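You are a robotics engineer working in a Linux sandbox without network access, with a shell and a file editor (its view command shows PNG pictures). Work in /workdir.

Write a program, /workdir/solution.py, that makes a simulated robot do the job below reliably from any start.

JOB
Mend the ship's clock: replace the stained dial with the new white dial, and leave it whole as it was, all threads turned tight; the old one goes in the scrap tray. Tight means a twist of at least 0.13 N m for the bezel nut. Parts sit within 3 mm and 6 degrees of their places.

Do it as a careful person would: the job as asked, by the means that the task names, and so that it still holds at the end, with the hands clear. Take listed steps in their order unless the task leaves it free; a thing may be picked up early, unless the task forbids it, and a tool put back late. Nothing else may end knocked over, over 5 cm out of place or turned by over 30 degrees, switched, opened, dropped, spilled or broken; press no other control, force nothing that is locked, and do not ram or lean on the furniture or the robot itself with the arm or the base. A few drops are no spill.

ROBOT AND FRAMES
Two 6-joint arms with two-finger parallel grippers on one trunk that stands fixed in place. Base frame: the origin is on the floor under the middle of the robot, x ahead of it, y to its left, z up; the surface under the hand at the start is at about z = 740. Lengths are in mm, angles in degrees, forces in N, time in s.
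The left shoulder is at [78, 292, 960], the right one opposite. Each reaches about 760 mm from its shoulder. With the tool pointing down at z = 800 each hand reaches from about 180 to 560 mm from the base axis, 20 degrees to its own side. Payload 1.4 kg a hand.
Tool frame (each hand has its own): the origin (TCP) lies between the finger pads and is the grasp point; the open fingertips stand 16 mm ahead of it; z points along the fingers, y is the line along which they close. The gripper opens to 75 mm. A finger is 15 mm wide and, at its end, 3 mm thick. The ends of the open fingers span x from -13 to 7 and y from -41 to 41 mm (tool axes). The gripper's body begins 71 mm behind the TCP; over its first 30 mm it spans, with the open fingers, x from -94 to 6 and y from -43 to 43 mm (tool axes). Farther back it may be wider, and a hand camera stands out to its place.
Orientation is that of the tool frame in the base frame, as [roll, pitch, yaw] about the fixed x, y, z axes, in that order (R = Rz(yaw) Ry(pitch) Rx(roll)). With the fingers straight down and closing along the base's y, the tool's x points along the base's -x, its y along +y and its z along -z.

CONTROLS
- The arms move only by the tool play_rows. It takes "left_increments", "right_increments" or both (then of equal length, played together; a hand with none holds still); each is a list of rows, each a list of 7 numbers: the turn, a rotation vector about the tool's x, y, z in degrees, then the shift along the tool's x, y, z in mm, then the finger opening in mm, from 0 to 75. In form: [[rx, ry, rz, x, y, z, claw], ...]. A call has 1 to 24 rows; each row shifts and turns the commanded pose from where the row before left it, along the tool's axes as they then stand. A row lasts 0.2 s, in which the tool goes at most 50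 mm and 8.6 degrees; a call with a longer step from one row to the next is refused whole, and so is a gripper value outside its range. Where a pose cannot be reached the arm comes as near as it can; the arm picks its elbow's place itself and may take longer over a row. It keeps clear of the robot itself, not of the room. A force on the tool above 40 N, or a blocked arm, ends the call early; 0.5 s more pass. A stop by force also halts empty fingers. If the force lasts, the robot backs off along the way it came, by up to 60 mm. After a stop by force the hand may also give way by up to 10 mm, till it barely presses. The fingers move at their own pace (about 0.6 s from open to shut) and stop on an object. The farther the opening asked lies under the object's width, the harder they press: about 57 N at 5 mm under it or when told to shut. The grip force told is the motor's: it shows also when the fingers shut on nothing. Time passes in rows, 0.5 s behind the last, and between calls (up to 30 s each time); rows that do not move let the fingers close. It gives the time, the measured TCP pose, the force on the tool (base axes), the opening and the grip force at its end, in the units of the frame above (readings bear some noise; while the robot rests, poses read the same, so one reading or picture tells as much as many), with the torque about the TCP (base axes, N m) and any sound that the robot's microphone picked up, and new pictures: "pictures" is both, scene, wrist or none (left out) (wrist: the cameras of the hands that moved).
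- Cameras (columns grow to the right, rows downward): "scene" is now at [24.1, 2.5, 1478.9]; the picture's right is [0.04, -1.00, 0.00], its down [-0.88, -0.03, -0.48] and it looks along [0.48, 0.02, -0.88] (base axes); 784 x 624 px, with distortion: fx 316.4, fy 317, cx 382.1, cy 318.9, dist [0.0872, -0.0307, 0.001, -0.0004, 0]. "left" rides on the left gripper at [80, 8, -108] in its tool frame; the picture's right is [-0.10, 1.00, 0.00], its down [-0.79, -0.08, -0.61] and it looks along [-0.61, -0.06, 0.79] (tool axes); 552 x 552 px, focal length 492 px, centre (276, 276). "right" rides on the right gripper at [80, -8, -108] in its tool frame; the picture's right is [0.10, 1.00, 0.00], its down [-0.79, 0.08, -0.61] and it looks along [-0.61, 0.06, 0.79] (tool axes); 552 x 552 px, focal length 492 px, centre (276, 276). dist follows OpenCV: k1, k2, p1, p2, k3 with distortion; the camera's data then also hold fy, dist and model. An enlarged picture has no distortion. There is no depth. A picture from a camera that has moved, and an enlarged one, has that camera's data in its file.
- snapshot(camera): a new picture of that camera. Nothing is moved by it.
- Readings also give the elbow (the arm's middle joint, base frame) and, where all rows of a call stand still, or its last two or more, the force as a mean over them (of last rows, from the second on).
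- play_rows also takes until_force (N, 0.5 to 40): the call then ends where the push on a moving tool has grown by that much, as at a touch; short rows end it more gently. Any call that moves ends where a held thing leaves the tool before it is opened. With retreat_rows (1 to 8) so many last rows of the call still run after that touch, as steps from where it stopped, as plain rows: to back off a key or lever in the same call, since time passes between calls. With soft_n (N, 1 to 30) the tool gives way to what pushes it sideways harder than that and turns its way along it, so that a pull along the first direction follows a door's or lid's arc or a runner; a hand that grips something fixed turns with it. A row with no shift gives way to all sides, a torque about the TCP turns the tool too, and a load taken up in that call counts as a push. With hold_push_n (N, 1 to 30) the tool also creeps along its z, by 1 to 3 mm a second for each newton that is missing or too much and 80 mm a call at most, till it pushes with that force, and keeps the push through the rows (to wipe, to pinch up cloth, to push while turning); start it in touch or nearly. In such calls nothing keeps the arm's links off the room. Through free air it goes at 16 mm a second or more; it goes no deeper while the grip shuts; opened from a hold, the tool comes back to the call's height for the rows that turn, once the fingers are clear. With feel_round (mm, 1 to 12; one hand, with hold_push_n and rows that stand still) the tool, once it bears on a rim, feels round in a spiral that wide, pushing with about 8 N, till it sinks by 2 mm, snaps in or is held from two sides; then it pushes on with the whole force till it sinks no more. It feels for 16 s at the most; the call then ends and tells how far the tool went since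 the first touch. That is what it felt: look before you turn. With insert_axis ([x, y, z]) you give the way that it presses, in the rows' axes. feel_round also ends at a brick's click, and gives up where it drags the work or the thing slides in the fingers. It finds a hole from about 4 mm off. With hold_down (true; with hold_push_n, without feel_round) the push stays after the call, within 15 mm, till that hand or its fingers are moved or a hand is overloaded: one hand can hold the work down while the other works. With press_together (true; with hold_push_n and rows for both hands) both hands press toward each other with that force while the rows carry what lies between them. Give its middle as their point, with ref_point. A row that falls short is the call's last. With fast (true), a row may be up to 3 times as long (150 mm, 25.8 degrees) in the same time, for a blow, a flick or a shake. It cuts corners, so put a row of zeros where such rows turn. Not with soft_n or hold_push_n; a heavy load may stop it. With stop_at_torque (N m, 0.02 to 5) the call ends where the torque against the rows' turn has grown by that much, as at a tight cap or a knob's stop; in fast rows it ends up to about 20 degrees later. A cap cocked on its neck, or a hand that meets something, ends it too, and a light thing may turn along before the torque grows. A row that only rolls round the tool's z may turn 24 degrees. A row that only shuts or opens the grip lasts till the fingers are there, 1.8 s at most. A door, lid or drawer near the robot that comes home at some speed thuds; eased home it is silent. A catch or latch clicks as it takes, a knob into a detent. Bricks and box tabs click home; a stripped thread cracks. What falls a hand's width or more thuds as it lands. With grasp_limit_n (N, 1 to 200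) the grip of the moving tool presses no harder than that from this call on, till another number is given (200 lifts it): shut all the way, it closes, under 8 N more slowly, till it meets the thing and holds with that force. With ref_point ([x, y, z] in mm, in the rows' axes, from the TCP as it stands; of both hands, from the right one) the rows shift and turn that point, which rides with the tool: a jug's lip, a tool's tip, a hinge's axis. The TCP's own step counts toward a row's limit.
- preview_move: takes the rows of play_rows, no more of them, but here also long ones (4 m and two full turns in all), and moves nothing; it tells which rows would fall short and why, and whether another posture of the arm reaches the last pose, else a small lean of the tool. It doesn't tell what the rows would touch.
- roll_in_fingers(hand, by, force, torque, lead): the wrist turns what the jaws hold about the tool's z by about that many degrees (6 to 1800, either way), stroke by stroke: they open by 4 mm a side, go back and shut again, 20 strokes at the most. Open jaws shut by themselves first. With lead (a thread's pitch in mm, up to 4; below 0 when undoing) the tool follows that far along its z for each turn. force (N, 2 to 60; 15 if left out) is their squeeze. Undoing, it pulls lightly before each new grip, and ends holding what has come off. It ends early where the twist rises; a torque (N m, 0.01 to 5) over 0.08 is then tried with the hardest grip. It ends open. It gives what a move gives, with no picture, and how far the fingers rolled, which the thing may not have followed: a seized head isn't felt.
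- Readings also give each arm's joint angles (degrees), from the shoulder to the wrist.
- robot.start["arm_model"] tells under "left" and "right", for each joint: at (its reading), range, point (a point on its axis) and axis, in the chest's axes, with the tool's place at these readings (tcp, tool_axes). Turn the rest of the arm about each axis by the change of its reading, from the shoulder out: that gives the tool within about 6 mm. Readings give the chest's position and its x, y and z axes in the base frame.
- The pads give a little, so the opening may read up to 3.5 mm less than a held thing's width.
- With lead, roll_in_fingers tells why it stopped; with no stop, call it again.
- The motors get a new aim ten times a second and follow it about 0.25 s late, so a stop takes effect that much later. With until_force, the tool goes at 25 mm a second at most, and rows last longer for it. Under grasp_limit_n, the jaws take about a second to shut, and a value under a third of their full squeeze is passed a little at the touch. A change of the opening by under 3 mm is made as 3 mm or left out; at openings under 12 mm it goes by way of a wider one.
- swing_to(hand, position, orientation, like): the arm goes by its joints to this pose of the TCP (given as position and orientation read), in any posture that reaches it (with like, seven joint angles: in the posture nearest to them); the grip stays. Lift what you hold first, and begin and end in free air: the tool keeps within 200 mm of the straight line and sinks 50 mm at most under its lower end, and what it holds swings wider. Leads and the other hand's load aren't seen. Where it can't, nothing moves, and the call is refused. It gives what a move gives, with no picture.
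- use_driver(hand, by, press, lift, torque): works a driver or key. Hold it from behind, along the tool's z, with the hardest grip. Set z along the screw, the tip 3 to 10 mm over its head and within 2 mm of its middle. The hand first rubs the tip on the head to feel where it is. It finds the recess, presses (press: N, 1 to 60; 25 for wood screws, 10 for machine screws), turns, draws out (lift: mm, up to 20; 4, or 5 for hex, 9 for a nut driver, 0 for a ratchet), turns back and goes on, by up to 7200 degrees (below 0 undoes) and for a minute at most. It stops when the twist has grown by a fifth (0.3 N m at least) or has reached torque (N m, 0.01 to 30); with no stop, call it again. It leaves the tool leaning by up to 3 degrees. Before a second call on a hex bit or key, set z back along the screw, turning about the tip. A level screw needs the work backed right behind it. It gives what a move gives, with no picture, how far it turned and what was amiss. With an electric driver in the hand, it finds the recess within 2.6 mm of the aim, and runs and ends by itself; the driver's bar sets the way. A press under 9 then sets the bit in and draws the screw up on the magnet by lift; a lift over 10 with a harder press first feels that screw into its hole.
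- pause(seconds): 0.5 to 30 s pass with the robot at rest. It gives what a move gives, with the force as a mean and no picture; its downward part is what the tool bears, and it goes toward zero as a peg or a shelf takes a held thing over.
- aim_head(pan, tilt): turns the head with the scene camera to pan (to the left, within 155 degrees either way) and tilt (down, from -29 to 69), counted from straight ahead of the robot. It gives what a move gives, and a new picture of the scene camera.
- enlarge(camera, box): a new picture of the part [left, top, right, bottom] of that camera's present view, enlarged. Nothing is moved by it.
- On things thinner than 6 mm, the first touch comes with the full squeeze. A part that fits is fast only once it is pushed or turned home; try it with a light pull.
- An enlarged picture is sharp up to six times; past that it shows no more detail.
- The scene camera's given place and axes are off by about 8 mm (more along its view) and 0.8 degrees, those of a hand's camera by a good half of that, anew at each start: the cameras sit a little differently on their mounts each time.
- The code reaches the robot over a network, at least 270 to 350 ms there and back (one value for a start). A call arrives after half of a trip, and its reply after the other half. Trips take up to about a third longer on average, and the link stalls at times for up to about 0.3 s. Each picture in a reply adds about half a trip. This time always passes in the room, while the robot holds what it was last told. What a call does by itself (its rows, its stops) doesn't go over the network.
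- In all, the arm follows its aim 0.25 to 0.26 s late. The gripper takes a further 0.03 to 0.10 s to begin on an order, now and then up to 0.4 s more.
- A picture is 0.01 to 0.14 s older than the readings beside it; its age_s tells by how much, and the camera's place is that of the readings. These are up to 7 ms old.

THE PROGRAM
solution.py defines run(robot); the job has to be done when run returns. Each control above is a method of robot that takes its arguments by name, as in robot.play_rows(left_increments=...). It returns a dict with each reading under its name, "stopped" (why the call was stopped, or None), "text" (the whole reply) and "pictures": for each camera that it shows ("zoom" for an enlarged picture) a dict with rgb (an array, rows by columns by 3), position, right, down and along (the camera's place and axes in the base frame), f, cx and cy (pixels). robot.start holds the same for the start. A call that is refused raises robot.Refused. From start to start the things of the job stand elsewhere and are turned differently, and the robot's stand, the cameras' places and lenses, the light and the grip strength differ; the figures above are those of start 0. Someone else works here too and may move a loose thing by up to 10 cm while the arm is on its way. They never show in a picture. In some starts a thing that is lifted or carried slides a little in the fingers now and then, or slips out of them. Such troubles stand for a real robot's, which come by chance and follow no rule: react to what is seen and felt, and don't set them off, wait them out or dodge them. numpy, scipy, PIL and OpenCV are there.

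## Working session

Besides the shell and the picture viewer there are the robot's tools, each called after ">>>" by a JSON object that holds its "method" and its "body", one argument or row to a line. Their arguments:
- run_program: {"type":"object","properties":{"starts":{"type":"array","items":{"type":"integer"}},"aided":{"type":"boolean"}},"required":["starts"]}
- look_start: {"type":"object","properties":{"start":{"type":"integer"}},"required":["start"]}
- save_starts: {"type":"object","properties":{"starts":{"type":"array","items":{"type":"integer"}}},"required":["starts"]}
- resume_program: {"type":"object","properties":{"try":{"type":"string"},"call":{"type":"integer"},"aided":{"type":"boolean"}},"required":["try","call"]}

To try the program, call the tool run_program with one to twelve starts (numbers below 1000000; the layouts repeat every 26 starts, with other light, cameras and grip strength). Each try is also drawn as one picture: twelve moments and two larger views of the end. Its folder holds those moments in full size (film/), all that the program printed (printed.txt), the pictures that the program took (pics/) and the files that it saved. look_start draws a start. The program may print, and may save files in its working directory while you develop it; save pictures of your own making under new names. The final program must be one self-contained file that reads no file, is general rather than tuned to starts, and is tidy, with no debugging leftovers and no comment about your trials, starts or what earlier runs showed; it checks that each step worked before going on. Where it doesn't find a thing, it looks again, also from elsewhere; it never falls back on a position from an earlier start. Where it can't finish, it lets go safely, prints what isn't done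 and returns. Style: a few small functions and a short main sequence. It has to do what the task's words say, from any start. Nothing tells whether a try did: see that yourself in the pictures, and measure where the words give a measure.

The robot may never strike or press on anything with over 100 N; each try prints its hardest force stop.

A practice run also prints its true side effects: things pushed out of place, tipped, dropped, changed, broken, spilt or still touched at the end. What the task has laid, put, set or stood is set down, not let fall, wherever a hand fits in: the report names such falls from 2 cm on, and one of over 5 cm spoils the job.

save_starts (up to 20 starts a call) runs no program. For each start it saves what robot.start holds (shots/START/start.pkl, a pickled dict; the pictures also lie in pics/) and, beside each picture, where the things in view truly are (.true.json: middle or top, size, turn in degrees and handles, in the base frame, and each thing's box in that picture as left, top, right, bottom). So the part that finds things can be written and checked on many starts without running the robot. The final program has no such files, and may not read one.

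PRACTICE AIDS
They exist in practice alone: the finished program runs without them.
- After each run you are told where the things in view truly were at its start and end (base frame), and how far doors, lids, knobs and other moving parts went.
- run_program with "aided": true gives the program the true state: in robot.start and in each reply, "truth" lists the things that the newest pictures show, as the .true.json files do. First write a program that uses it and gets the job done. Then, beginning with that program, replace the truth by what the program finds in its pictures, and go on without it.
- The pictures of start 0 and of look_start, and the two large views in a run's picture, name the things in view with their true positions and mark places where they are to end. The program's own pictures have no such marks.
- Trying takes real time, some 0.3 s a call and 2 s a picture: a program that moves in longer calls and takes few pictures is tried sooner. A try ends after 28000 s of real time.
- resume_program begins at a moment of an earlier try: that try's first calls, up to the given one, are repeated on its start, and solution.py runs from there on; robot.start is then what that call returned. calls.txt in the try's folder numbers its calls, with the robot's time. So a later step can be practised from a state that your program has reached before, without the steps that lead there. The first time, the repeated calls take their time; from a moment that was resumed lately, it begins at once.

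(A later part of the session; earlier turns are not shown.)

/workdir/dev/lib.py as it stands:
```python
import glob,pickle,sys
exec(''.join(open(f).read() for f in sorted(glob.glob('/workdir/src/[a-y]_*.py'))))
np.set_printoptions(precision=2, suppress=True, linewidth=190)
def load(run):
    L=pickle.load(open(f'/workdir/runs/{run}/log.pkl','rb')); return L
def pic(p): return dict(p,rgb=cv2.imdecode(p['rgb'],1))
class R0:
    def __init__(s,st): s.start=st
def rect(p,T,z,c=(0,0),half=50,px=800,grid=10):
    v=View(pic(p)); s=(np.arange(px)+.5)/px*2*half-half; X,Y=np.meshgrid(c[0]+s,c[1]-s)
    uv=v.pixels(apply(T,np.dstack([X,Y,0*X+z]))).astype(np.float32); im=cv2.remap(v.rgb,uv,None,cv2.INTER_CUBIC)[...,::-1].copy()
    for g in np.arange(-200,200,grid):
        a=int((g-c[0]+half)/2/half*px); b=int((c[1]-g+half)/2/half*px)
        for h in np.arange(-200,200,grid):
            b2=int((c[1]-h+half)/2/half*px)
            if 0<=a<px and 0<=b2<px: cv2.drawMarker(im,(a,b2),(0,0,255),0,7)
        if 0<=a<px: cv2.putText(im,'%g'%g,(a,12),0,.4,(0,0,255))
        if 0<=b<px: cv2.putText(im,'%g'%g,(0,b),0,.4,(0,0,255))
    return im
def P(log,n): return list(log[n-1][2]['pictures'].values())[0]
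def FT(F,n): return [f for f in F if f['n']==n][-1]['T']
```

```bash
cd /workdir && sed -n 268,292p src/f_job.py; echo ------; cat dev/tail.py; echo ------; cat dev/x0.py; echo ------; cat dev/x2.py; echo -----; cat build.sh; echo ----; cat dev/fake.py
```

```text
        room = margin_of((PLAN[..., 0] > 170) & ~sum((near(*circle) for circle in taken), things))[::4, ::4] - part.size
        fits = (room > min(6, 68 - part.size)) & (margin_of(self.table.area)[::4, ::4] > 25)
        places = PLAN[::4, ::4][fits]
        costs = norm(places[:, :2] - self.clock[:2, 3], axis=1) + 12 * np.maximum(0, 30 - room[fits])

        def goals(arm, grip):
            reach, tried = norm(places[:, :2] - arm.base, axis=1), []
            for place in places[np.argsort(costs + 5 * np.maximum(0, abs(reach - 360) - 80))]:
                if len(tried) < 8 and all(norm(place - other) > 35 for other in tried):
                    tried.append(place)
                    for goal in turned(flat(*place), arm, grip):
                        edges = apply(goal, part.shape.edges[:, :3])
                        if edges[:, 0].min() > 175 and not self.obstacles(part).holds(edges, 8).any():
                            yield goal
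        return goals

    # ------------------------------------------------------------ handling

    def take(self, arm, part, grip):
        """Close the fingers on a part. Beside a small one they first feel for the ground, which tells its height."""
        on_top = part is self.minute and part.pose is None
        grip = up(4 * on_top) @ grip
        self.retire(arm)
        arm.claw = part.opening
        arm.travel(up(part.rise + 20) @ self.pose(part) @ grip)
------

# ======== dev harness
import pickle, time, os
np.set_printoptions(precision=2, suppress=True, linewidth=170)
FITS = []
import builtins
LOGF = open('log.txt', 'w')
def print(*a, **k):
    k.pop('flush', 0); builtins.print(*a, **k, file=LOGF, flush=True)
class Rec:
    def __init__(s, robot, replay=None, upto=0):
        s.robot = robot; s.log = []; s.Refused = robot.Refused; s.old = []; s.n = 0
        s.start = robot.start
        if replay:
            s.start, old = pickle.load(open('/workdir/runs/%s/log.pkl' % replay, 'rb'))[:2]
            s.old = old[:upto]
        s.truth = s.start.get('truth'); s.t = 0
    def __getattr__(s, name):
        def f(**k):
            s.n += 1
            if s.n <= len(s.old):
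                n0, k0, r0 = s.old[s.n-1]
                assert n0 == name, (s.n, n0, name)
                s.log.append((n0, k0, r0)); r = dict(r0)
                r['pictures'] = {c: dict(p, rgb=cv2.imdecode(p['rgb'], 1)) for c, p in r0['pictures'].items()}
                if s.n == len(s.old): print('---- live from here')
            else:
                try: r = getattr(s.robot, name)(**k); r0 = dict(r)
                except s.Refused as e: print('   [%d REFUSED] %s' % (s.n, e)); s.n -= 1; raise
                r0['pictures'] = {c: dict(p, rgb=cv2.imencode('.png', p['rgb'])[1]) for c, p in r['pictures'].items()}
                s.log.append((name, k, r0))
            s.truth = r.get('truth', s.truth); s.t = r.get('time_s', s.t)
            extra = [l for l in r['text'].split('\n') if not l.startswith(('time_s', 'left_', 'right_', 'chest', 'head', 'left joints', 'right joints')) and 'times; it has' not in l and l.strip() and l != 'taken']
            if extra: print('   [%d %s]' % (s.n, name), ' | '.join(extra)[:400])
            return r
        return f
    def save(s):
        pickle.dump((s.start, s.log, FITS), open('log.pkl', 'wb'))
    def true(s, *names):
        return [(x['name'], [int(v) for v in x['centre']], int(x['yaw']), x['tilt']) for x in (s.truth or []) if 'centre' in x and any(n in x['name'] for n in names)]
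REC = None
_locate = locate
def locate(view, shape, pose, sigma, span, *a, **k):
    q, x = _locate(view, shape, pose, sigma, span, *a, **k)
    T = pose(x); E = shape.seen(T); uv = view.project(T, E)[0]
    FITS.append(dict(n=REC.n, q=q, x=x, T=T, T0=pose(0*x), uv=uv.astype(np.float32), ok=view.shows(uv), free=cv2.imencode('.png', view.free)[1], sigma=sigma, span=span))
    print('      fit@%d q=%.2f n=%d' % (REC.n, q, view.shows(uv).sum()), x)
    return q, x
T00 = time.time()
def say(*a): print('[%d %.0fs %.0fr]' % (REC.n, REC.t, time.time()-T00), *a, flush=True)
def st(arm, tag=''):
    P = arm.pose(); r = arm.reply; h = arm.side
    say(tag, 'tip', apply(P, (0, 0, TIP)) - (0, 0, TABLE), 'head %.1f' % heading_of(P), 'z', np.degrees(P[:2, 2]), 'aim-read', arm.aim[:3, 3]-arm.read[:3, 3], 'F', r.get(h+'_mean force', r[h+'_force']), 'T', r[h+'_wrist_torque'], 'w', arm.width, r[h+'_grip_force'])
def run(robot):
    global REC
    REC = Rec(robot, *globals().get('REPLAY', ()))
    import traceback
    try: main(REC)
    except Exception:
        print(traceback.format_exc()); builtins.print(traceback.format_exc()[-300:])
    finally:
        say('end'); REC.save(); builtins.print('calls', REC.n, 'sim', REC.t, 'real', int(time.time()-T00))
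------
def begin(robot):
    left, right = Arm(robot, 'left'), Arm(robot, 'right')
    T = robot.start['truth']
    c = np.mean([x['centre'] for x in T if x['name'] == 'bezel nut'], 0)
    clock = flat(c[0], c[1], TABLE, T[0]['yaw'])
    right.move(tips_at((280, -330, 960), 0))
    whole = CASE + BEZEL.raised(44) + DIAL.raised(44)
    for k in range(3): whole = whole + on_post(NUT, k, 76)
    a = bearing(c[:2]-left.base)
    left.move(tips_at((*(c[:2]-polar(70, a)), TABLE+150), a))
    v = left.look(); free = v.free.copy(); left.find_mount(v)
    v = left.look()
    clock = left.sight(v, whole, clock, (1, .5), 2, 35, [(0,0,0,0,0,0,i,j,k) for i in (-3,0,3) for j in (-3,0,3) for k in (-3,3)], 4)
    left.move(tips_at((*(c[:2]-polar(35, a)), TABLE+110), a))
    clock = left.sight(left.look(), whole, clock)
    say(left.offset, unframe(clock))
    return left, right, clock, whole, a

LAY = {(380, 77): 0, (487, 65): 1, (390, 77): 2, (390, 44): 3, (324, -9): 4, (368, -29): 5, (273, 100): 6, (362, -40): 7, (373, 98): 8, (407, 48): 9, (367, 73): 10, (319, 55): 11, (440, 74): 12, (452, 47): 13, (269, 45): 14, (321, 9): 15, (494, 72): 16, (489, 79): 17, (434, 115): 18, (399, 22): 19, (435, 73): 20, (452, 8): 21, (370, 48): 22, (353, 31): 23, (351, 113): 24, (381, -36): 25}
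def layout(robot):
    c = robot.start['truth'][0]['centre']; return LAY[min(LAY, key=lambda k: abs(k[0]-c[0])+abs(k[1]-c[1]))]
------
def tr(*n): say(REC.true(*n))
def rel(part):
    return unframe(inv(B.clock @ up(part.out) @ part.home) @ part.arm.pose() @ part.held)
def trace(cls, *names):
    for name in names:
        def wrapf(f, name=name):
            def g(self, *a, **k):
                r = f(self, *a, **k)
                part = next((x for x in a if isinstance(x, Part)), getattr(self, 'nut', None))
                arm = next((x for x in a if isinstance(x, Arm)), None) or getattr(self, 'arm', None) or (part and part.arm)
                tag = name + ' ' + (part.name if part else '') + (' -> %s' % (unframe(r) if isinstance(r, np.ndarray) else r,) if name in ('gauge', 'visit', 'tighten', 'comes_off', 'lower', 'touch_down') else '')
                if part and part.arm: tag += ' rel%s h=%.1f' % (rel(part), B.height(part))
                st(arm, tag) if arm else say(tag)
                return r
            return g
        setattr(cls, name, wrapf(getattr(cls, name)))
trace(Bench, 'take', 'lift', 'release', 'hover', 'lower', 'press', 'gauge', 'visit', 'guide')
trace(Thread, 'approach', 'comes_off', 'tighten')
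_play = Arm.play
def play(self, **k):
    import sys
    n = len(self.rows); ok = _play(self, **k); f = sys._getframe(2); caller = f.f_code.co_name
    if caller == 'slide': f = sys._getframe(3); caller = f.f_code.co_name
    if caller in ('lift', 'press'): p = f.f_locals['part']; say('  %s rows %d' % (caller, n), rel(p), 'h=%.1f' % B.height(p), 'F', self.reply[self.side+'_force'])
    elif caller == 'touch_down': st(self, '  touch')
    elif k.get('stop_at_torque') or k.get('fast'): say('  stroke', ok, apply(self.pose(), (0, 0, TIP))-(0, 0, TABLE), '%.0f' % heading_of(self.pose()), self.width, self.reply['stopped'] or '')
    return ok
Arm.play = play
def state(b):
    return dict(parts=[(p.pose, p.out) for p in (*b.parts, b.tray)], b={k: getattr(b, k) for k in ('clock', 'correction', 'clutter')},
                arms=[{k: v for k, v in vars(a).items() if k not in ('robot', 'lens', 'reply')} for a in b.arms], berth=b.berth and b.berth[2],
                table={k: v for k, v in vars(b.table).items() if k != 'view'})
_attempt = attempt; STEP = 0; STATES = {}
def attempt(b, step, part):
    global STEP
    STATES[REC.n] = (STEP, state(b)); pickle.dump(STATES, open('states.pkl', 'wb'))
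    say('STEP', STEP, step.__name__, part.name); _attempt(b, step, part); STEP += 1
    say('DONE', [x for x in REC.true(part.name, 'case')], unframe(b.pose(part)))
def main(robot):
    global B, STEP
    if 'RESUME' in globals():
        run_, n = RESUME; now = robot.start; robot.start = pickle.load(open('/workdir/runs/%s/log.pkl' % run_, 'rb'))[0]; robot.n0 = n
        b = B = Bench(robot); STEP, S = pickle.load(open('/workdir/runs/%s/states.pkl' % run_, 'rb'))[n]
        for p, (p.pose, p.out) in zip((*b.parts, b.tray), S['parts']): pass
        vars(b).update(S['b']); b.berth = (0, 0, S['berth']) if S['berth'] is not None else None
        for a, d in zip(b.arms, S['arms']): vars(a).update(d)
        b.table = Survey.__new__(Survey); vars(b.table).update(S['table'])
    else:
        b = B = Bench(robot); look_round(b); say('begun', unframe(b.clock), [a.offset for a in b.arms]); tr('case', 'white')
    try:
        for step, part in job(b)[STEP:]: attempt(b, step, part)
        say('ALL DONE'); builtins.print('ALL DONE')
    except Trouble as e: say('GAVE UP', e); builtins.print('GAVE UP', e); b.let_go()
    b.retire()
-----
#!/bin/bash
cat src/[a-y]_*.py dev/tail.py "$@" > solution.py
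----
# a perfect robot with blind vision, to test the logic offline
exec(open('dev/offline.py').read().split("Bench.retire=")[0])
class Fake(Rb):
    Refused=RuntimeError
    def __init__(s,k):
        Rb.__init__(s,k); s.a={h:Arm(s,h) for h in ('left','right')}; s.T={h:a.read for h,a in s.a.items()}; s.w={h:75 for h in s.a}; s.t=0; s.n=0; s.q={h:a.q for h,a in s.a.items()}; s.pics=0
    def reply(s):
        r=dict(stopped=None,text='')
        for h,a in s.a.items():
            q=np.zeros(7); q[JOINTS]=s.q[h]
            r.update({h+'_position':s.T[h][:3,3],h+'_orientation':Rotation.from_matrix(s.T[h][:3,:3]).as_euler('xyz',degrees=True),h+'_width':s.w[h],h+'_joint angles':q,h+'_force':[0,0,0],h+'_wrist_torque':[0,0,0],h+'_grip_force':0})
        return r
    def play_rows(s,fast=False,**k):
        s.n+=1; s.t+=1
        for h,a in s.a.items():
            for row in k.get(h+'_increments',[]):
                assert norm(row[:3])<=8.6*(3 if fast else 1) and norm(row[3:6])<=50*(3 if fast else 1),row
                s.T[h]=s.T[h]@frame(row[3:6],row[:3]); s.t+=.2; s.q[h],m=a.inverse(s.T[h],s.q[h])
                rm=min((s.q[h]-a.limits[:,0]).min(),(a.limits[:,1]-s.q[h]).min(),(apply(s.T[h],BULK)[:,[0,2]]-SHELF).max(1).min())
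                if (m>.5 or rm<0) and getattr(s,'w0',0)!=s.n: s.w0=s.n; print('   !! unreachable',h,s.T[h][:3,3].round(),'%.1f %.1f'%(m,rm),s.q[h].round())
                s.w[h]=row[6]
                if row[6]==0:
                    tip=apply(s.T[h],(0,0,TIP)); s.w[h]=s.cur.width
        return s.reply()
def blind():
    def look(s,*a):
        s.robot.pics+=1; return s.lens
    Arm.look=look; Arm.find_mount=lambda s:1; Bench.view_of=lambda s,arm,*a:look(arm)
    Arm.find=lambda s,v,sh,g,*a,**k:g
    globals()['dial_turn']=lambda *a:0
def fake(k):
    r=Fake(k); b=Bench(r); blind()
    T={x['name']:x for x in S[k][2] if 'centre' in x}; c=np.mean([x['centre'] for x in S[k][2] if x['name']=='bezel nut'],0)
    Arm.touch_down=lambda s:apply(s.pose(),FINGER_HULLS[0])[:,2].min(); Arm.sight=lambda s,*a,**k:(1,flat(*c[:2],TABLE,T['clock case']['yaw']),s.offset); b.begin(0,55)
    b.new.pose=flat(*T['white dial']['centre'][:2],TABLE,T['white dial']['yaw'])
    return r,b
if __name__=='__main__':
  Bench.press=lambda s,p:0
  def do_up(s):
      s.approach(s.ends[1]); s.turn(-1); s.back(-1); s.arm.go(fast=True); s.tighten(); s.nut.out=0; s.verify()
  Thread.do_up=do_up
  _take=Bench.take
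  def take(s,arm,part,grip):
      print(part.name[:4]+'%s%.0f'%(arm.side[0],180-tilt_of(grip)),end=' '); _take(s,arm,part,grip)
  Bench.take=take
  for k in [int(a) for a in sys.argv[1:]] or sorted(S):
    t0=time.time(); r,b=fake(k); print('==',k,end=' ')
    try:
      for step,part in job(b): r.cur=part; attempt(b,step,part)
    except Trouble as e: print('  TROUBLE',e)
    print('  calls',r.n,'pics',r.pics,'sim',int(r.t),'cpu',int(time.time()-t0))
```

```bash
cd /workdir && ls; ls runs | tail -20; ls runs/021_start3 | head -30; cat lg.sh; cat dev/refit.py; cat dev/t3.py; cat ov.py; cat crop.py
```

```text
build.sh
crop.py
dev
ins.py
lay.py
lg.sh
mont.py
mt.py
ov.py
pics
rows.py
runs
shots
solution.py
src
src_020
start0
tmp
018_start11
018_start16
018_start3
018_start6
018_start8
019_start0
019_start11
019_start3
020_start0
020_start11
020_start16
020_start3
020_start6
020_start8
021_start1
021_start17
021_start3
021_start4
021_start6
021_start8
calls.txt
film
film.png
log.pkl
log.txt
pics
printed.txt
solution.py
states.pkl
#!/bin/bash
# lg.sh run from to [fits]
awk -v a=$2 -v b=$3 'match($0,/^ *\[([0-9]+) /){n=substr($0,RSTART,RLENGTH); gsub(/[^0-9]/,"",n); n+=0} match($0,/fit@[0-9]+/){n=substr($0,RSTART+4,RLENGTH-4)+0} n>=a && n<=b' runs/$1/log.txt | { if [ -z "$4" ]; then grep -v 'fit@'; else cat; fi; } | grep -v '  stroke' | sed -E 's/ +/ /g; s/\[ /[/g; s/ [0-9]+s [0-9]+r\]/]/; s/ T \[[^]]*\]//; s/; the commanded pose.*//' | cut -c1-${W:-200}
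# refit: helpers to redo a fit on a logged picture
exec(open('dev/lib.py').read())
def view_of(L,n):
    st,log,F=L; v=View(pic(P(log,n))); f=[f for f in F if f['n']==n][-1]; v.free=cv2.imdecode(f['free'],0); return v,f
def refind(L,n,shape,variants,tries=3,sigma=None,span=None):
    v,f=view_of(L,n); T0=f['T0']
    pose=lambda x: T0@flat(*x[1:4],x[0])@frame(turn=(*x[4:],0))
    return locate(v,shape,pose,f['sigma'] if sigma is None else sigma,span or f['span'],variants,tries)

def bench_at(run,L,n):
    st,log,F=L; S=pickle.load(open(f'runs/{run}/states.pkl','rb')); k=max(x for x in S if x<n); S=S[k][1]
    b=Bench(R0(st))
    for p,(p.pose,p.out) in zip((*b.parts,b.tray),S['parts']): pass
    vars(b).update(S['b'])
    for a,d in zip(b.arms,S['arms']):
        vars(a).update(d)
        for name,kw,r in log[k:n]:
            if a.side+'_increments' in kw: a.note(r)
    return b
exec(open('dev/refit.py').read())
import re
def fits(v,shape,pose,sigma,span,variants,tries):
    starts=[np.pad(np.array(x,float),(0,len(sigma)-len(x))) for x in variants]
    found=sorted(zip(search(v,shape,[pose(x) for x in starts],span),starts),key=lambda i:-i[0][0]); out=[]
    for (sc,T),x0 in found[:tries]:
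        q,x=fit(v,shape,pose,sigma,x0,T); T=pose(x); n=v.shows(v.project(T,shape.seen(T))[0]).sum(); out.append((x[0],q,n,sc))
    return out
for run,ns in (('021_start17',(241,243,246,249,253,257,261,291,307,349,351,354,357,361,369)),('021_start4',(237,239,242,245)),('021_start6',(272,275,279))):
    L=load(run)
    for n in ns:
        v,f=view_of(L,n); T0=f['T0']; pose=lambda x: T0@flat(*x[1:4],x[0])@frame(turn=(*x[4:],0))
        print(run[4:],n,' | '.join('%.0f q%.2f m%.0f s%.2f'%(a,q,q*k,s) for a,q,k,s in fits(v,HOUR,pose,f['sigma'],6,[(a,) for a in range(-30,31,5)],5)))
import sys,pickle,cv2,numpy as np
# ov.py run cols size n1 n2 ... : pictures of calls (with fit overlays); 'a-b' ranges; prefix r = raw
st,log,F=pickle.load(open(f'runs/{sys.argv[1]}/log.pkl','rb')); cols,sz=int(sys.argv[2]),int(sys.argv[3]); ims=[]
for a in sys.argv[4:]:
    raw=a[0]=='r'; a=a.lstrip('r'); ns=range(int(a.split('-')[0]),int(a.split('-')[-1])+1)
    for n in ns:
        if n>len(log): continue
        for c,p in log[n-1][2]['pictures'].items():
            im=cv2.imdecode(p['rgb'],1)[...,::-1].copy(); k=sz/max(im.shape[:2]); im=cv2.resize(im,None,fx=k,fy=k,interpolation=cv2.INTER_AREA if k<1 else cv2.INTER_CUBIC); t=str(n)
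            for j,f in enumerate([f for f in F if f['n']==n and not raw]):
                t+=' q%.2f'%f['q']
                for u,o in zip((f['uv']+.5)*k-.5,f['ok']):
                    if abs(u).max()<3000: cv2.circle(im,tuple(int(x*16) for x in u),14 if o else 8,[(255,0,255),(0,0,255),(255,255,0)][j%3] if o else (128,128,128),-1,cv2.LINE_AA,4)
            c=np.zeros((sz,sz,3),np.uint8); c[:im.shape[0],:im.shape[1]]=im; cv2.putText(c,t,(5,18),0,.55,(0,0,255),2); ims.append(c)
cols=min(cols,len(ims))
while len(ims)%cols: ims.append(ims[0]*0)
cv2.imwrite('tmp/a.png',np.vstack([np.hstack(ims[i:i+cols]) for i in range(0,len(ims),cols)]))
import sys,pickle,cv2,numpy as np
# crop.py half size run:n ... : crops around the fit
h,sz=int(sys.argv[1]),int(sys.argv[2]); ims=[]; L={}
for a in sys.argv[3:]:
    run,n=a.split(':'); n=int(n)
    if run not in L: L[run]=pickle.load(open(f'runs/{run}/log.pkl','rb'))
    st,log,F=L[run]; p=list(log[n-1][2]['pictures'].values())[0]; im=cv2.imdecode(p['rgb'],1)[...,::-1]
    f=[f for f in F if f['n']==n][-1]; c=f['T']@[0,0,6,1]; u=c[:2]/c[2]*p['f']+[p['cx'],p['cy']]; k=sz/(2*h*p['f']/c[2])
    M=np.array([[k,0,sz/2-k*u[0]],[0,k,sz/2-k*u[1]]]); im=cv2.warpAffine(im,M,(sz,sz),flags=cv2.INTER_CUBIC)
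    im=(255*(im/255.)**0.55).astype(np.uint8)
    for q,o in zip(f['uv'],f['ok']):
        if o: cv2.circle(im,tuple(int(x*16) for x in M@[*q,1]),16,(255,0,255),-1,cv2.LINE_AA,4)
    cv2.putText(im,a,(5,18),0,.55,(0,0,255),2); ims.append(im)
while len(ims)%3: ims.append(ims[0]*0)
cv2.imwrite('tmp/a.png',np.vstack([np.hstack(ims[i:i+3]) for i in range(0,len(ims),3)]))
```

```bash
cd /workdir && for r in 021_start17 021_start4 021_start3 021_start6 021_start8 021_start1; do echo == $r; grep -nE -B3 "^[a-z_]+: |GAVE" runs/$r/log.txt | cut -c1-190 | head -40; done
```

```text
== 021_start17
17-[18 41s 81r] STEP 0 unscrew bezel nut
18-      fit@20 q=0.30 n=600 [-0.04  0.06 -0.09 -0.19  0.22 -0.3  -0.57  0.06 -0.13]
19-      fit@20 q=0.47 n=716 [-1.01  8.49 -6.32 -0.44  0.68  0.07 -0.38  0.1  -0.15]
20:unscrew: the clock is not in its place
--
255-[270 676s 1867r]   press rows 4 [-0.75 -3.49 -3.3   1.75 -0.01 15.31] h=-3.2 F [-0.1, 1.5, 17.9]
256-[271 677s 1875r]   press rows 4 [-0.79 -3.81 -3.62  1.45  0.21 15.2 ] h=-3.6 F [-0.1, 0.7, 20.4]
257-[272 679s 1882r]   press rows 4 [-0.83 -3.85 -4.44  1.35  0.18 15.21] h=-4.4 F [-1.5, 2.8, 22.4]
258:install: the hour hand does not snap on
--
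301-[317 775s 2192r]   press rows 4 [-0.21 -0.47 -3.62 -1.22  0.69 -0.07] h=-3.6 F [-5.7, 3.2, 23.0]
302-   [318 play_rows] heard: snap
303-[318 776s 2200r]   press rows 4 [-0.41 -0.6  -5.22 -1.24  0.8  -0.16] h=-5.2 F [-6.7, 4.2, 26.6]
304:install: the hour hand does not snap on
--
423-[432 1028s 3286r]   press rows 4 [-3.2   1.67 -3.71  0.7   1.46  2.13] h=-3.7 F [-4.2, 1.1, 24.0]
424-   [433 play_rows] heard: snap, snap
425-[433 1029s 3298r]   press rows 4 [-3.    1.4  -5.17  0.69  1.87  2.1 ] h=-5.2 F [-5.9, 1.5, 27.6]
426:install: the minute hand does not snap on
== 021_start4
162-[183 490s 1238r]   lift rows 20 [-209.24  -31.19   -9.58   -0.55   -0.71  -49.49] h=-8.9 F [1.9, 0.4, -0.1]
163-[183 490s 1238r] lift white dial rel[-209.24  -31.19   -9.58   -0.55   -0.71  -49.49] h=-8.9 tip [412.85 132.77  37.3 ] head -28.9 z [-0.69  0.23] aim-read [1.28 1.43 2.84] F [1.9, 0.4, 
164-      fit@184 q=0.40 n=141 [-0.    0.48  0.54  0.44 -0.18  0.2 ]
165:install: the white dial is not in the fingers
== 021_start3
38-[35 120s 374r] lift bezel nut rel[ 1.37  1.51 30.06  0.27  0.19  2.33] h=30.1 tip [463.36  24.15 113.35] head 76.3 z [1.44 7.15] aim-read [-1.87  0.15  0.33] F [-1.3, 1.5, -0.9] T [0.0, 0
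39-      fit@36 q=0.59 n=76 [-0.02  0.75 -2.57 -0.01  0.26  0.03]
40-   [37 play_rows] stopped in row 4 (left hand): the held thing left the tool; the commanded pose is now the measured one
41:unscrew: stopped in row 4 (left hand): the held thing left the tool; the commanded pose is now the measured one
--
81-[82 201s 512r] visit bezel nut -> False
82-      fit@85 q=0.22 n=106 [-0.02 33.88 59.8   0.42 -0.03  0.03]
83-[85 210s 523r] visit bezel nut -> False
84:unscrew: the bezel nut is lost
--
124-[130 288s 655r] visit bezel nut -> False
125-      fit@133 q=0.21 n=106 [-0.03 29.29 63.82  0.68 -0.02  0.02]
126-[133 296s 667r] visit bezel nut -> False
127:unscrew: the bezel nut is lost
--
167-[178 374s 789r] visit bezel nut -> False
168-      fit@181 q=0.21 n=106 [ 0.02 29.4  61.76  1.1  -0.04  0.  ]
169-[181 382s 801r] visit bezel nut -> False
170:unscrew: the bezel nut is lost
--
210-[226 460s 925r] visit bezel nut -> False
211-      fit@229 q=0.20 n=106 [-0.02 30.69 55.54  1.09 -0.    0.02]
212-[229 469s 937r] visit bezel nut -> False
213:unscrew: the bezel nut is lost
--
253-[274 546s 1060r] visit bezel nut -> False
254-      fit@277 q=0.19 n=106 [-0.01 34.27 58.75  1.32 -0.02  0.01]
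255-[277 555s 1073r] visit bezel nut -> False
256:unscrew: the bezel nut is lost
257:[277 555s 1073r] GAVE UP unscrew has failed for the bezel nut
== 021_start6
65-[70 224s 645r] lift bezel nut rel[-2.17 -5.06 29.17 -0.99  0.32  0.12] h=29.2 tip [302.01 153.48 114.41] head 81.0 z [-0.86 -0.31] aim-read [ 0.65 -0.79  4.39] F [-0.6, -0.7, -1.3] T [-0.
66-      fit@71 q=0.75 n=77 [-0.05  2.18  2.02 -0.   -0.28 -0.04]
67-   [72 play_rows] stopped in row 24 (left hand): the held thing left the tool; the commanded pose is now the measured one
68:unscrew: stopped in row 24 (left hand): the held thing left the tool; the commanded pose is now the measured one
--
191-[218 554s 1423r]   lift rows 6 [163.39 149.24 -31.85  -1.41  -0.27 114.15] h=-31.1 F [0.1, 0.4, -0.7]
192-   [219 play_rows] stopped in row 6 (right hand): the held thing left the tool; the commanded pose is now the measured one
193-[219 556s 1427r]   lift rows 19 [164.82 149.79 -15.31  -2.15  -0.65 113.92] h=-14.1 F [7.3, 4.3, -1.1]
194:install: stopped in row 6 (right hand): the held thing left the tool; the commanded pose is now the measured one
== 021_start8
== 021_start1
278-[291 738s 2170r]   press rows 4 [-1.27 -0.64 -0.53  0.96  0.85  2.31] h=-0.5 F [-0.9, 0.8, 21.0]
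279-[292 740s 2179r]   press rows 4 [-1.28 -0.3  -1.11  1.06  0.86  2.35] h=-1.1 F [-5.2, 1.2, 23.2]
280-[293 742s 2188r]   press rows 4 [-1.41 -0.19 -1.5   1.15  0.86  2.55] h=-1.5 F [-5.4, 2.7, 24.7]
281:install: the minute hand does not snap on
--
318-[334 834s 2457r]   press rows 4 [-1.2  -0.29 -0.91  1.1  -0.22  1.17] h=-0.8 F [-1.3, 0.7, 21.4]
319-[335 836s 2465r]   press rows 4 [-1.2  -0.29 -1.19  1.21 -0.31  1.27] h=-1.1 F [-4.2, 1.3, 23.4]
320-[336 838s 2472r]   press rows 4 [-1.19 -0.35 -1.69  1.21 -0.31  1.38] h=-1.6 F [-4.4, 1.6, 25.8]
321:install: the minute hand does not snap on
--
358-[377 930s 2766r]   press rows 4 [-1.2  -0.   -0.44  1.33 -0.39  1.11] h=-0.3 F [-1.7, 1.2, 21.4]
359-[378 931s 2775r]   press rows 4 [-1.37  0.13 -0.93  1.43 -0.37  1.2 ] h=-0.8 F [-7.8, 3.8, 23.3]
360-[379 933s 2785r]   press rows 4 [-1.5  -0.04 -1.03  1.43 -0.38  1.22] h=-0.9 F [-7.0, 3.2, 25.6]
361:install: the minute hand does not snap on
--
398-[420 1026s 3129r]   press rows 4 [-1.1  -0.15 -0.6   0.83 -0.93  1.03] h=-0.2 F [-5.2, 2.7, 20.5]
399-[421 1027s 3140r]   press rows 4 [-1.31 -0.02 -0.99  0.93 -0.92  1.03] h=-0.6 F [-3.6, 1.4, 22.0]
400-[422 1029s 3151r]   press rows 4 [-1.26 -0.01 -1.39  0.92 -0.92  1.11] h=-1.0 F [-5.2, 2.4, 24.4]
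401:install: the minute hand does not snap on
--
438-[463 1121s 3522r]   press rows 4 [-0.34 -0.62 -0.77  0.9  -0.41  0.66] h=-0.6 F [-2.2, 1.8, 20.8]
439-[464 1123s 3533r]   press rows 4 [-0.6  -0.63 -1.25  1.   -0.39  0.81] h=-1.1 F [-6.1, 4.1, 21.9]
440-[465 1125s 3542r]   press rows 4 [-0.62 -0.73 -1.65  1.   -0.4   0.91] h=-1.5 F [-4.7, 2.0, 25.5]
441:install: the minute hand does not snap on
--
478-[506 1217s 3879r]   press rows 4 [-1.02 -0.08 -1.01  1.37  0.3   0.8 ] h=-1.0 F [-5.0, 2.9, 19.5]
479-[507 1219s 3889r]   press rows 4 [-1.07  0.12 -1.2   1.47  0.32  0.97] h=-1.2 F [-2.7, 2.0, 21.6]
480-[508 1221s 3899r]   press rows 4 [-1.11  0.08 -1.5   1.47  0.32  0.96] h=-1.5 F [-3.5, 1.4, 24.9]
481:install: the minute hand does not snap on
482:[508 1221s 3899r] GAVE UP install has failed for the minute hand
```

```bash
cd /workdir && W=220 ./lg.sh 021_start17 0 26 1 | head -40; python ov.py 021_start17 3 500 6 13 20 r20 && cp tmp/a.png tmp/b.png; W=220 ./lg.sh 021_start4 170 200 1; python ov.py 021_start4 3 500 178-184 r184
```

```text
 fit@4 q=0.89 n=1479 [218.35 -26.38 -3.8 ]
 fit@4 q=0.89 n=1479 [-0. 0. 0.]
 fit@6 q=0.99 n=108 [2.28 0.17 9.15 0.08 0.05 0.04]
 fit@7 q=0.79 n=1306 [0.35 3.22 -6.55 0.22 0.12 0.03 2.61 1.19 -0.45]
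 fit@10 q=0.96 n=108 [0.28 3.16 3.79 -0.11 0.13 0.38]
 fit@11 q=0.58 n=1396 [0.07 -0.25 0.01 1.53 -1.85 2.89 -1.17 -0.6 3.14]
 fit@13 q=0.89 n=1479 [-0.34 -3.16 6.58]
 fit@13 q=0.89 n=1479 [0. -0. 0.]
 fit@15 q=0.95 n=108 [0.03 3.13 4.02 -0.17 0.11 0.39]
 fit@16 q=0.79 n=1403 [1.48 -12.89 0.43 0.14 0.07 -0.2 -1.78 -1.3 0.66]
 fit@18 q=0.88 n=244 [-0.62 -9.6 3.9 ]
 fit@18 q=0.88 n=244 [-0.01 0. -0. ]
 fit@18 q=0.80 n=275 [-0.09 -6.29 -4.78]
 fit@18 q=0.80 n=275 [-0.1 0. -0. ]
[18] begun [491.36 89.33 740. -0. -0. -140.17] [array([0.22, 0.12, 0.03, 2.61, 1.19, -0.45]), array([0.14, 0.07, -0.2 , -1.78, -1.3 , 0.66])]
[18] [('clock case', [489, 79, 783], -141, 0), ('white dial', [480, 332, 745], -134, 0)]
[18] STEP 0 unscrew bezel nut
 fit@20 q=0.30 n=600 [-0.04 0.06 -0.09 -0.19 0.22 -0.3 -0.57 0.06 -0.13]
 fit@20 q=0.47 n=716 [-1.01 8.49 -6.32 -0.44 0.68 0.07 -0.38 0.1 -0.15]
unscrew: the clock is not in its place
 fit@23 q=0.91 n=108 [2.12 0.58 9.27 0.07 0.07 0.05]
 fit@24 q=0.80 n=1332 [0.47 2.59 -4.75 -1.37 2.01 -3.38 1.37 0. 0.21]
 fit@26 q=0.81 n=978 [-0.04 0.06 -0.1 -0.22 -0.03 -0.2 -0.16 -0.03 -0.04]
 fit@171 q=0.99 n=188 [-0.21 -0.03 -2.41 -0.78 -0.93 0.6 ]
[171] visit scrap tray -> True
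[171] DONE [('clock case', [325, -10, 783], -130, 0), ('stained dial', [488, -232, 749], -152, 0)] [492.23 -232.04 743.58 -0.06 -0.19 -151.32]
[171] STEP 7 install white dial
 fit@174 q=0.90 n=275 [-0. 2.65 -7.29 -3.35 0.05 -0.04]
[174] visit white dial -> True
 fit@176 q=0.74 n=204 [0.06 2.89 1.11 -1.2 -0.11 -0.15]
 fit@178 q=0.77 n=178 [-0.57 1.02 -0.44 -0.49 -0.08 -0.45]
[181] take white dial rel[-210.26 -30.68 -44.49 -0.27 -0.39 -49.52] h=-44.1 tip [413.86 133.25 2.31] head -28.9 z [-0.29 0.12] aim-read [-2. 2.4 -2.23] F [-0.98, 0.53, 1.16] w 2.2 60.0
[182] lift rows 6 [-210.27 -30.67 -28.58 -0.44 -0.51 -49.48] h=-28.1 F [0.9, -0.6, -1.0]
[183] lift rows 20 [-209.24 -31.19 -9.58 -0.55 -0.71 -49.49] h=-8.9 F [1.9, 0.4, -0.1]
[183] lift white dial rel[-209.24 -31.19 -9.58 -0.55 -0.71 -49.49] h=-8.9 tip [412.85 132.77 37.3 ] head -28.9 z [-0.69 0.23] aim-read [1.28 1.43 2.84] F [1.9, 0.4, -0.1] w 2.0 60.0
 fit@184 q=0.40 n=141 [-0. 0.48 0.54 0.44 -0.18 0.2 ]
install: the white dial is not in the fingers
[185] lift rows 5 [-209.93 -28.45 10.97 -0.55 -0.71 -49.52] h=11.7 F [6.4, -2.5, -1.8]
[186] lift rows 21 [-208.63 -30.36 30.31 -0.51 -0.94 -49.31] h=31.2 F [0.7, 0.1, 0.3]
[186] lift white dial rel[-208.63 -30.36 30.31 -0.51 -0.94 -49.31] h=31.2 tip [413.25 131.7 77.35] head -28.7 z [-0.88 0.09] aim-read [-0.11 1.82 2.48] F [0.7, 0.1, 0.3] w 2.0 60.4
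[190] release white dial
 fit@193 q=0.87 n=275 [-0.11 -3.82 -0.9 -2.43 0.14 0.16]
[193] visit white dial -> True
 fit@195 q=0.87 n=275 [0.06 0.01 -0.1 -2.55 0.07 0.05]
[195] visit white dial -> True
 fit@197 q=0.78 n=197 [0.26 2.19 -0.03 -0.32 -0.11 -0.2 ]
 fit@199 q=0.73 n=181 [-0.58 0.37 0.45 -0.17 -0.19 -0.3 ]
```

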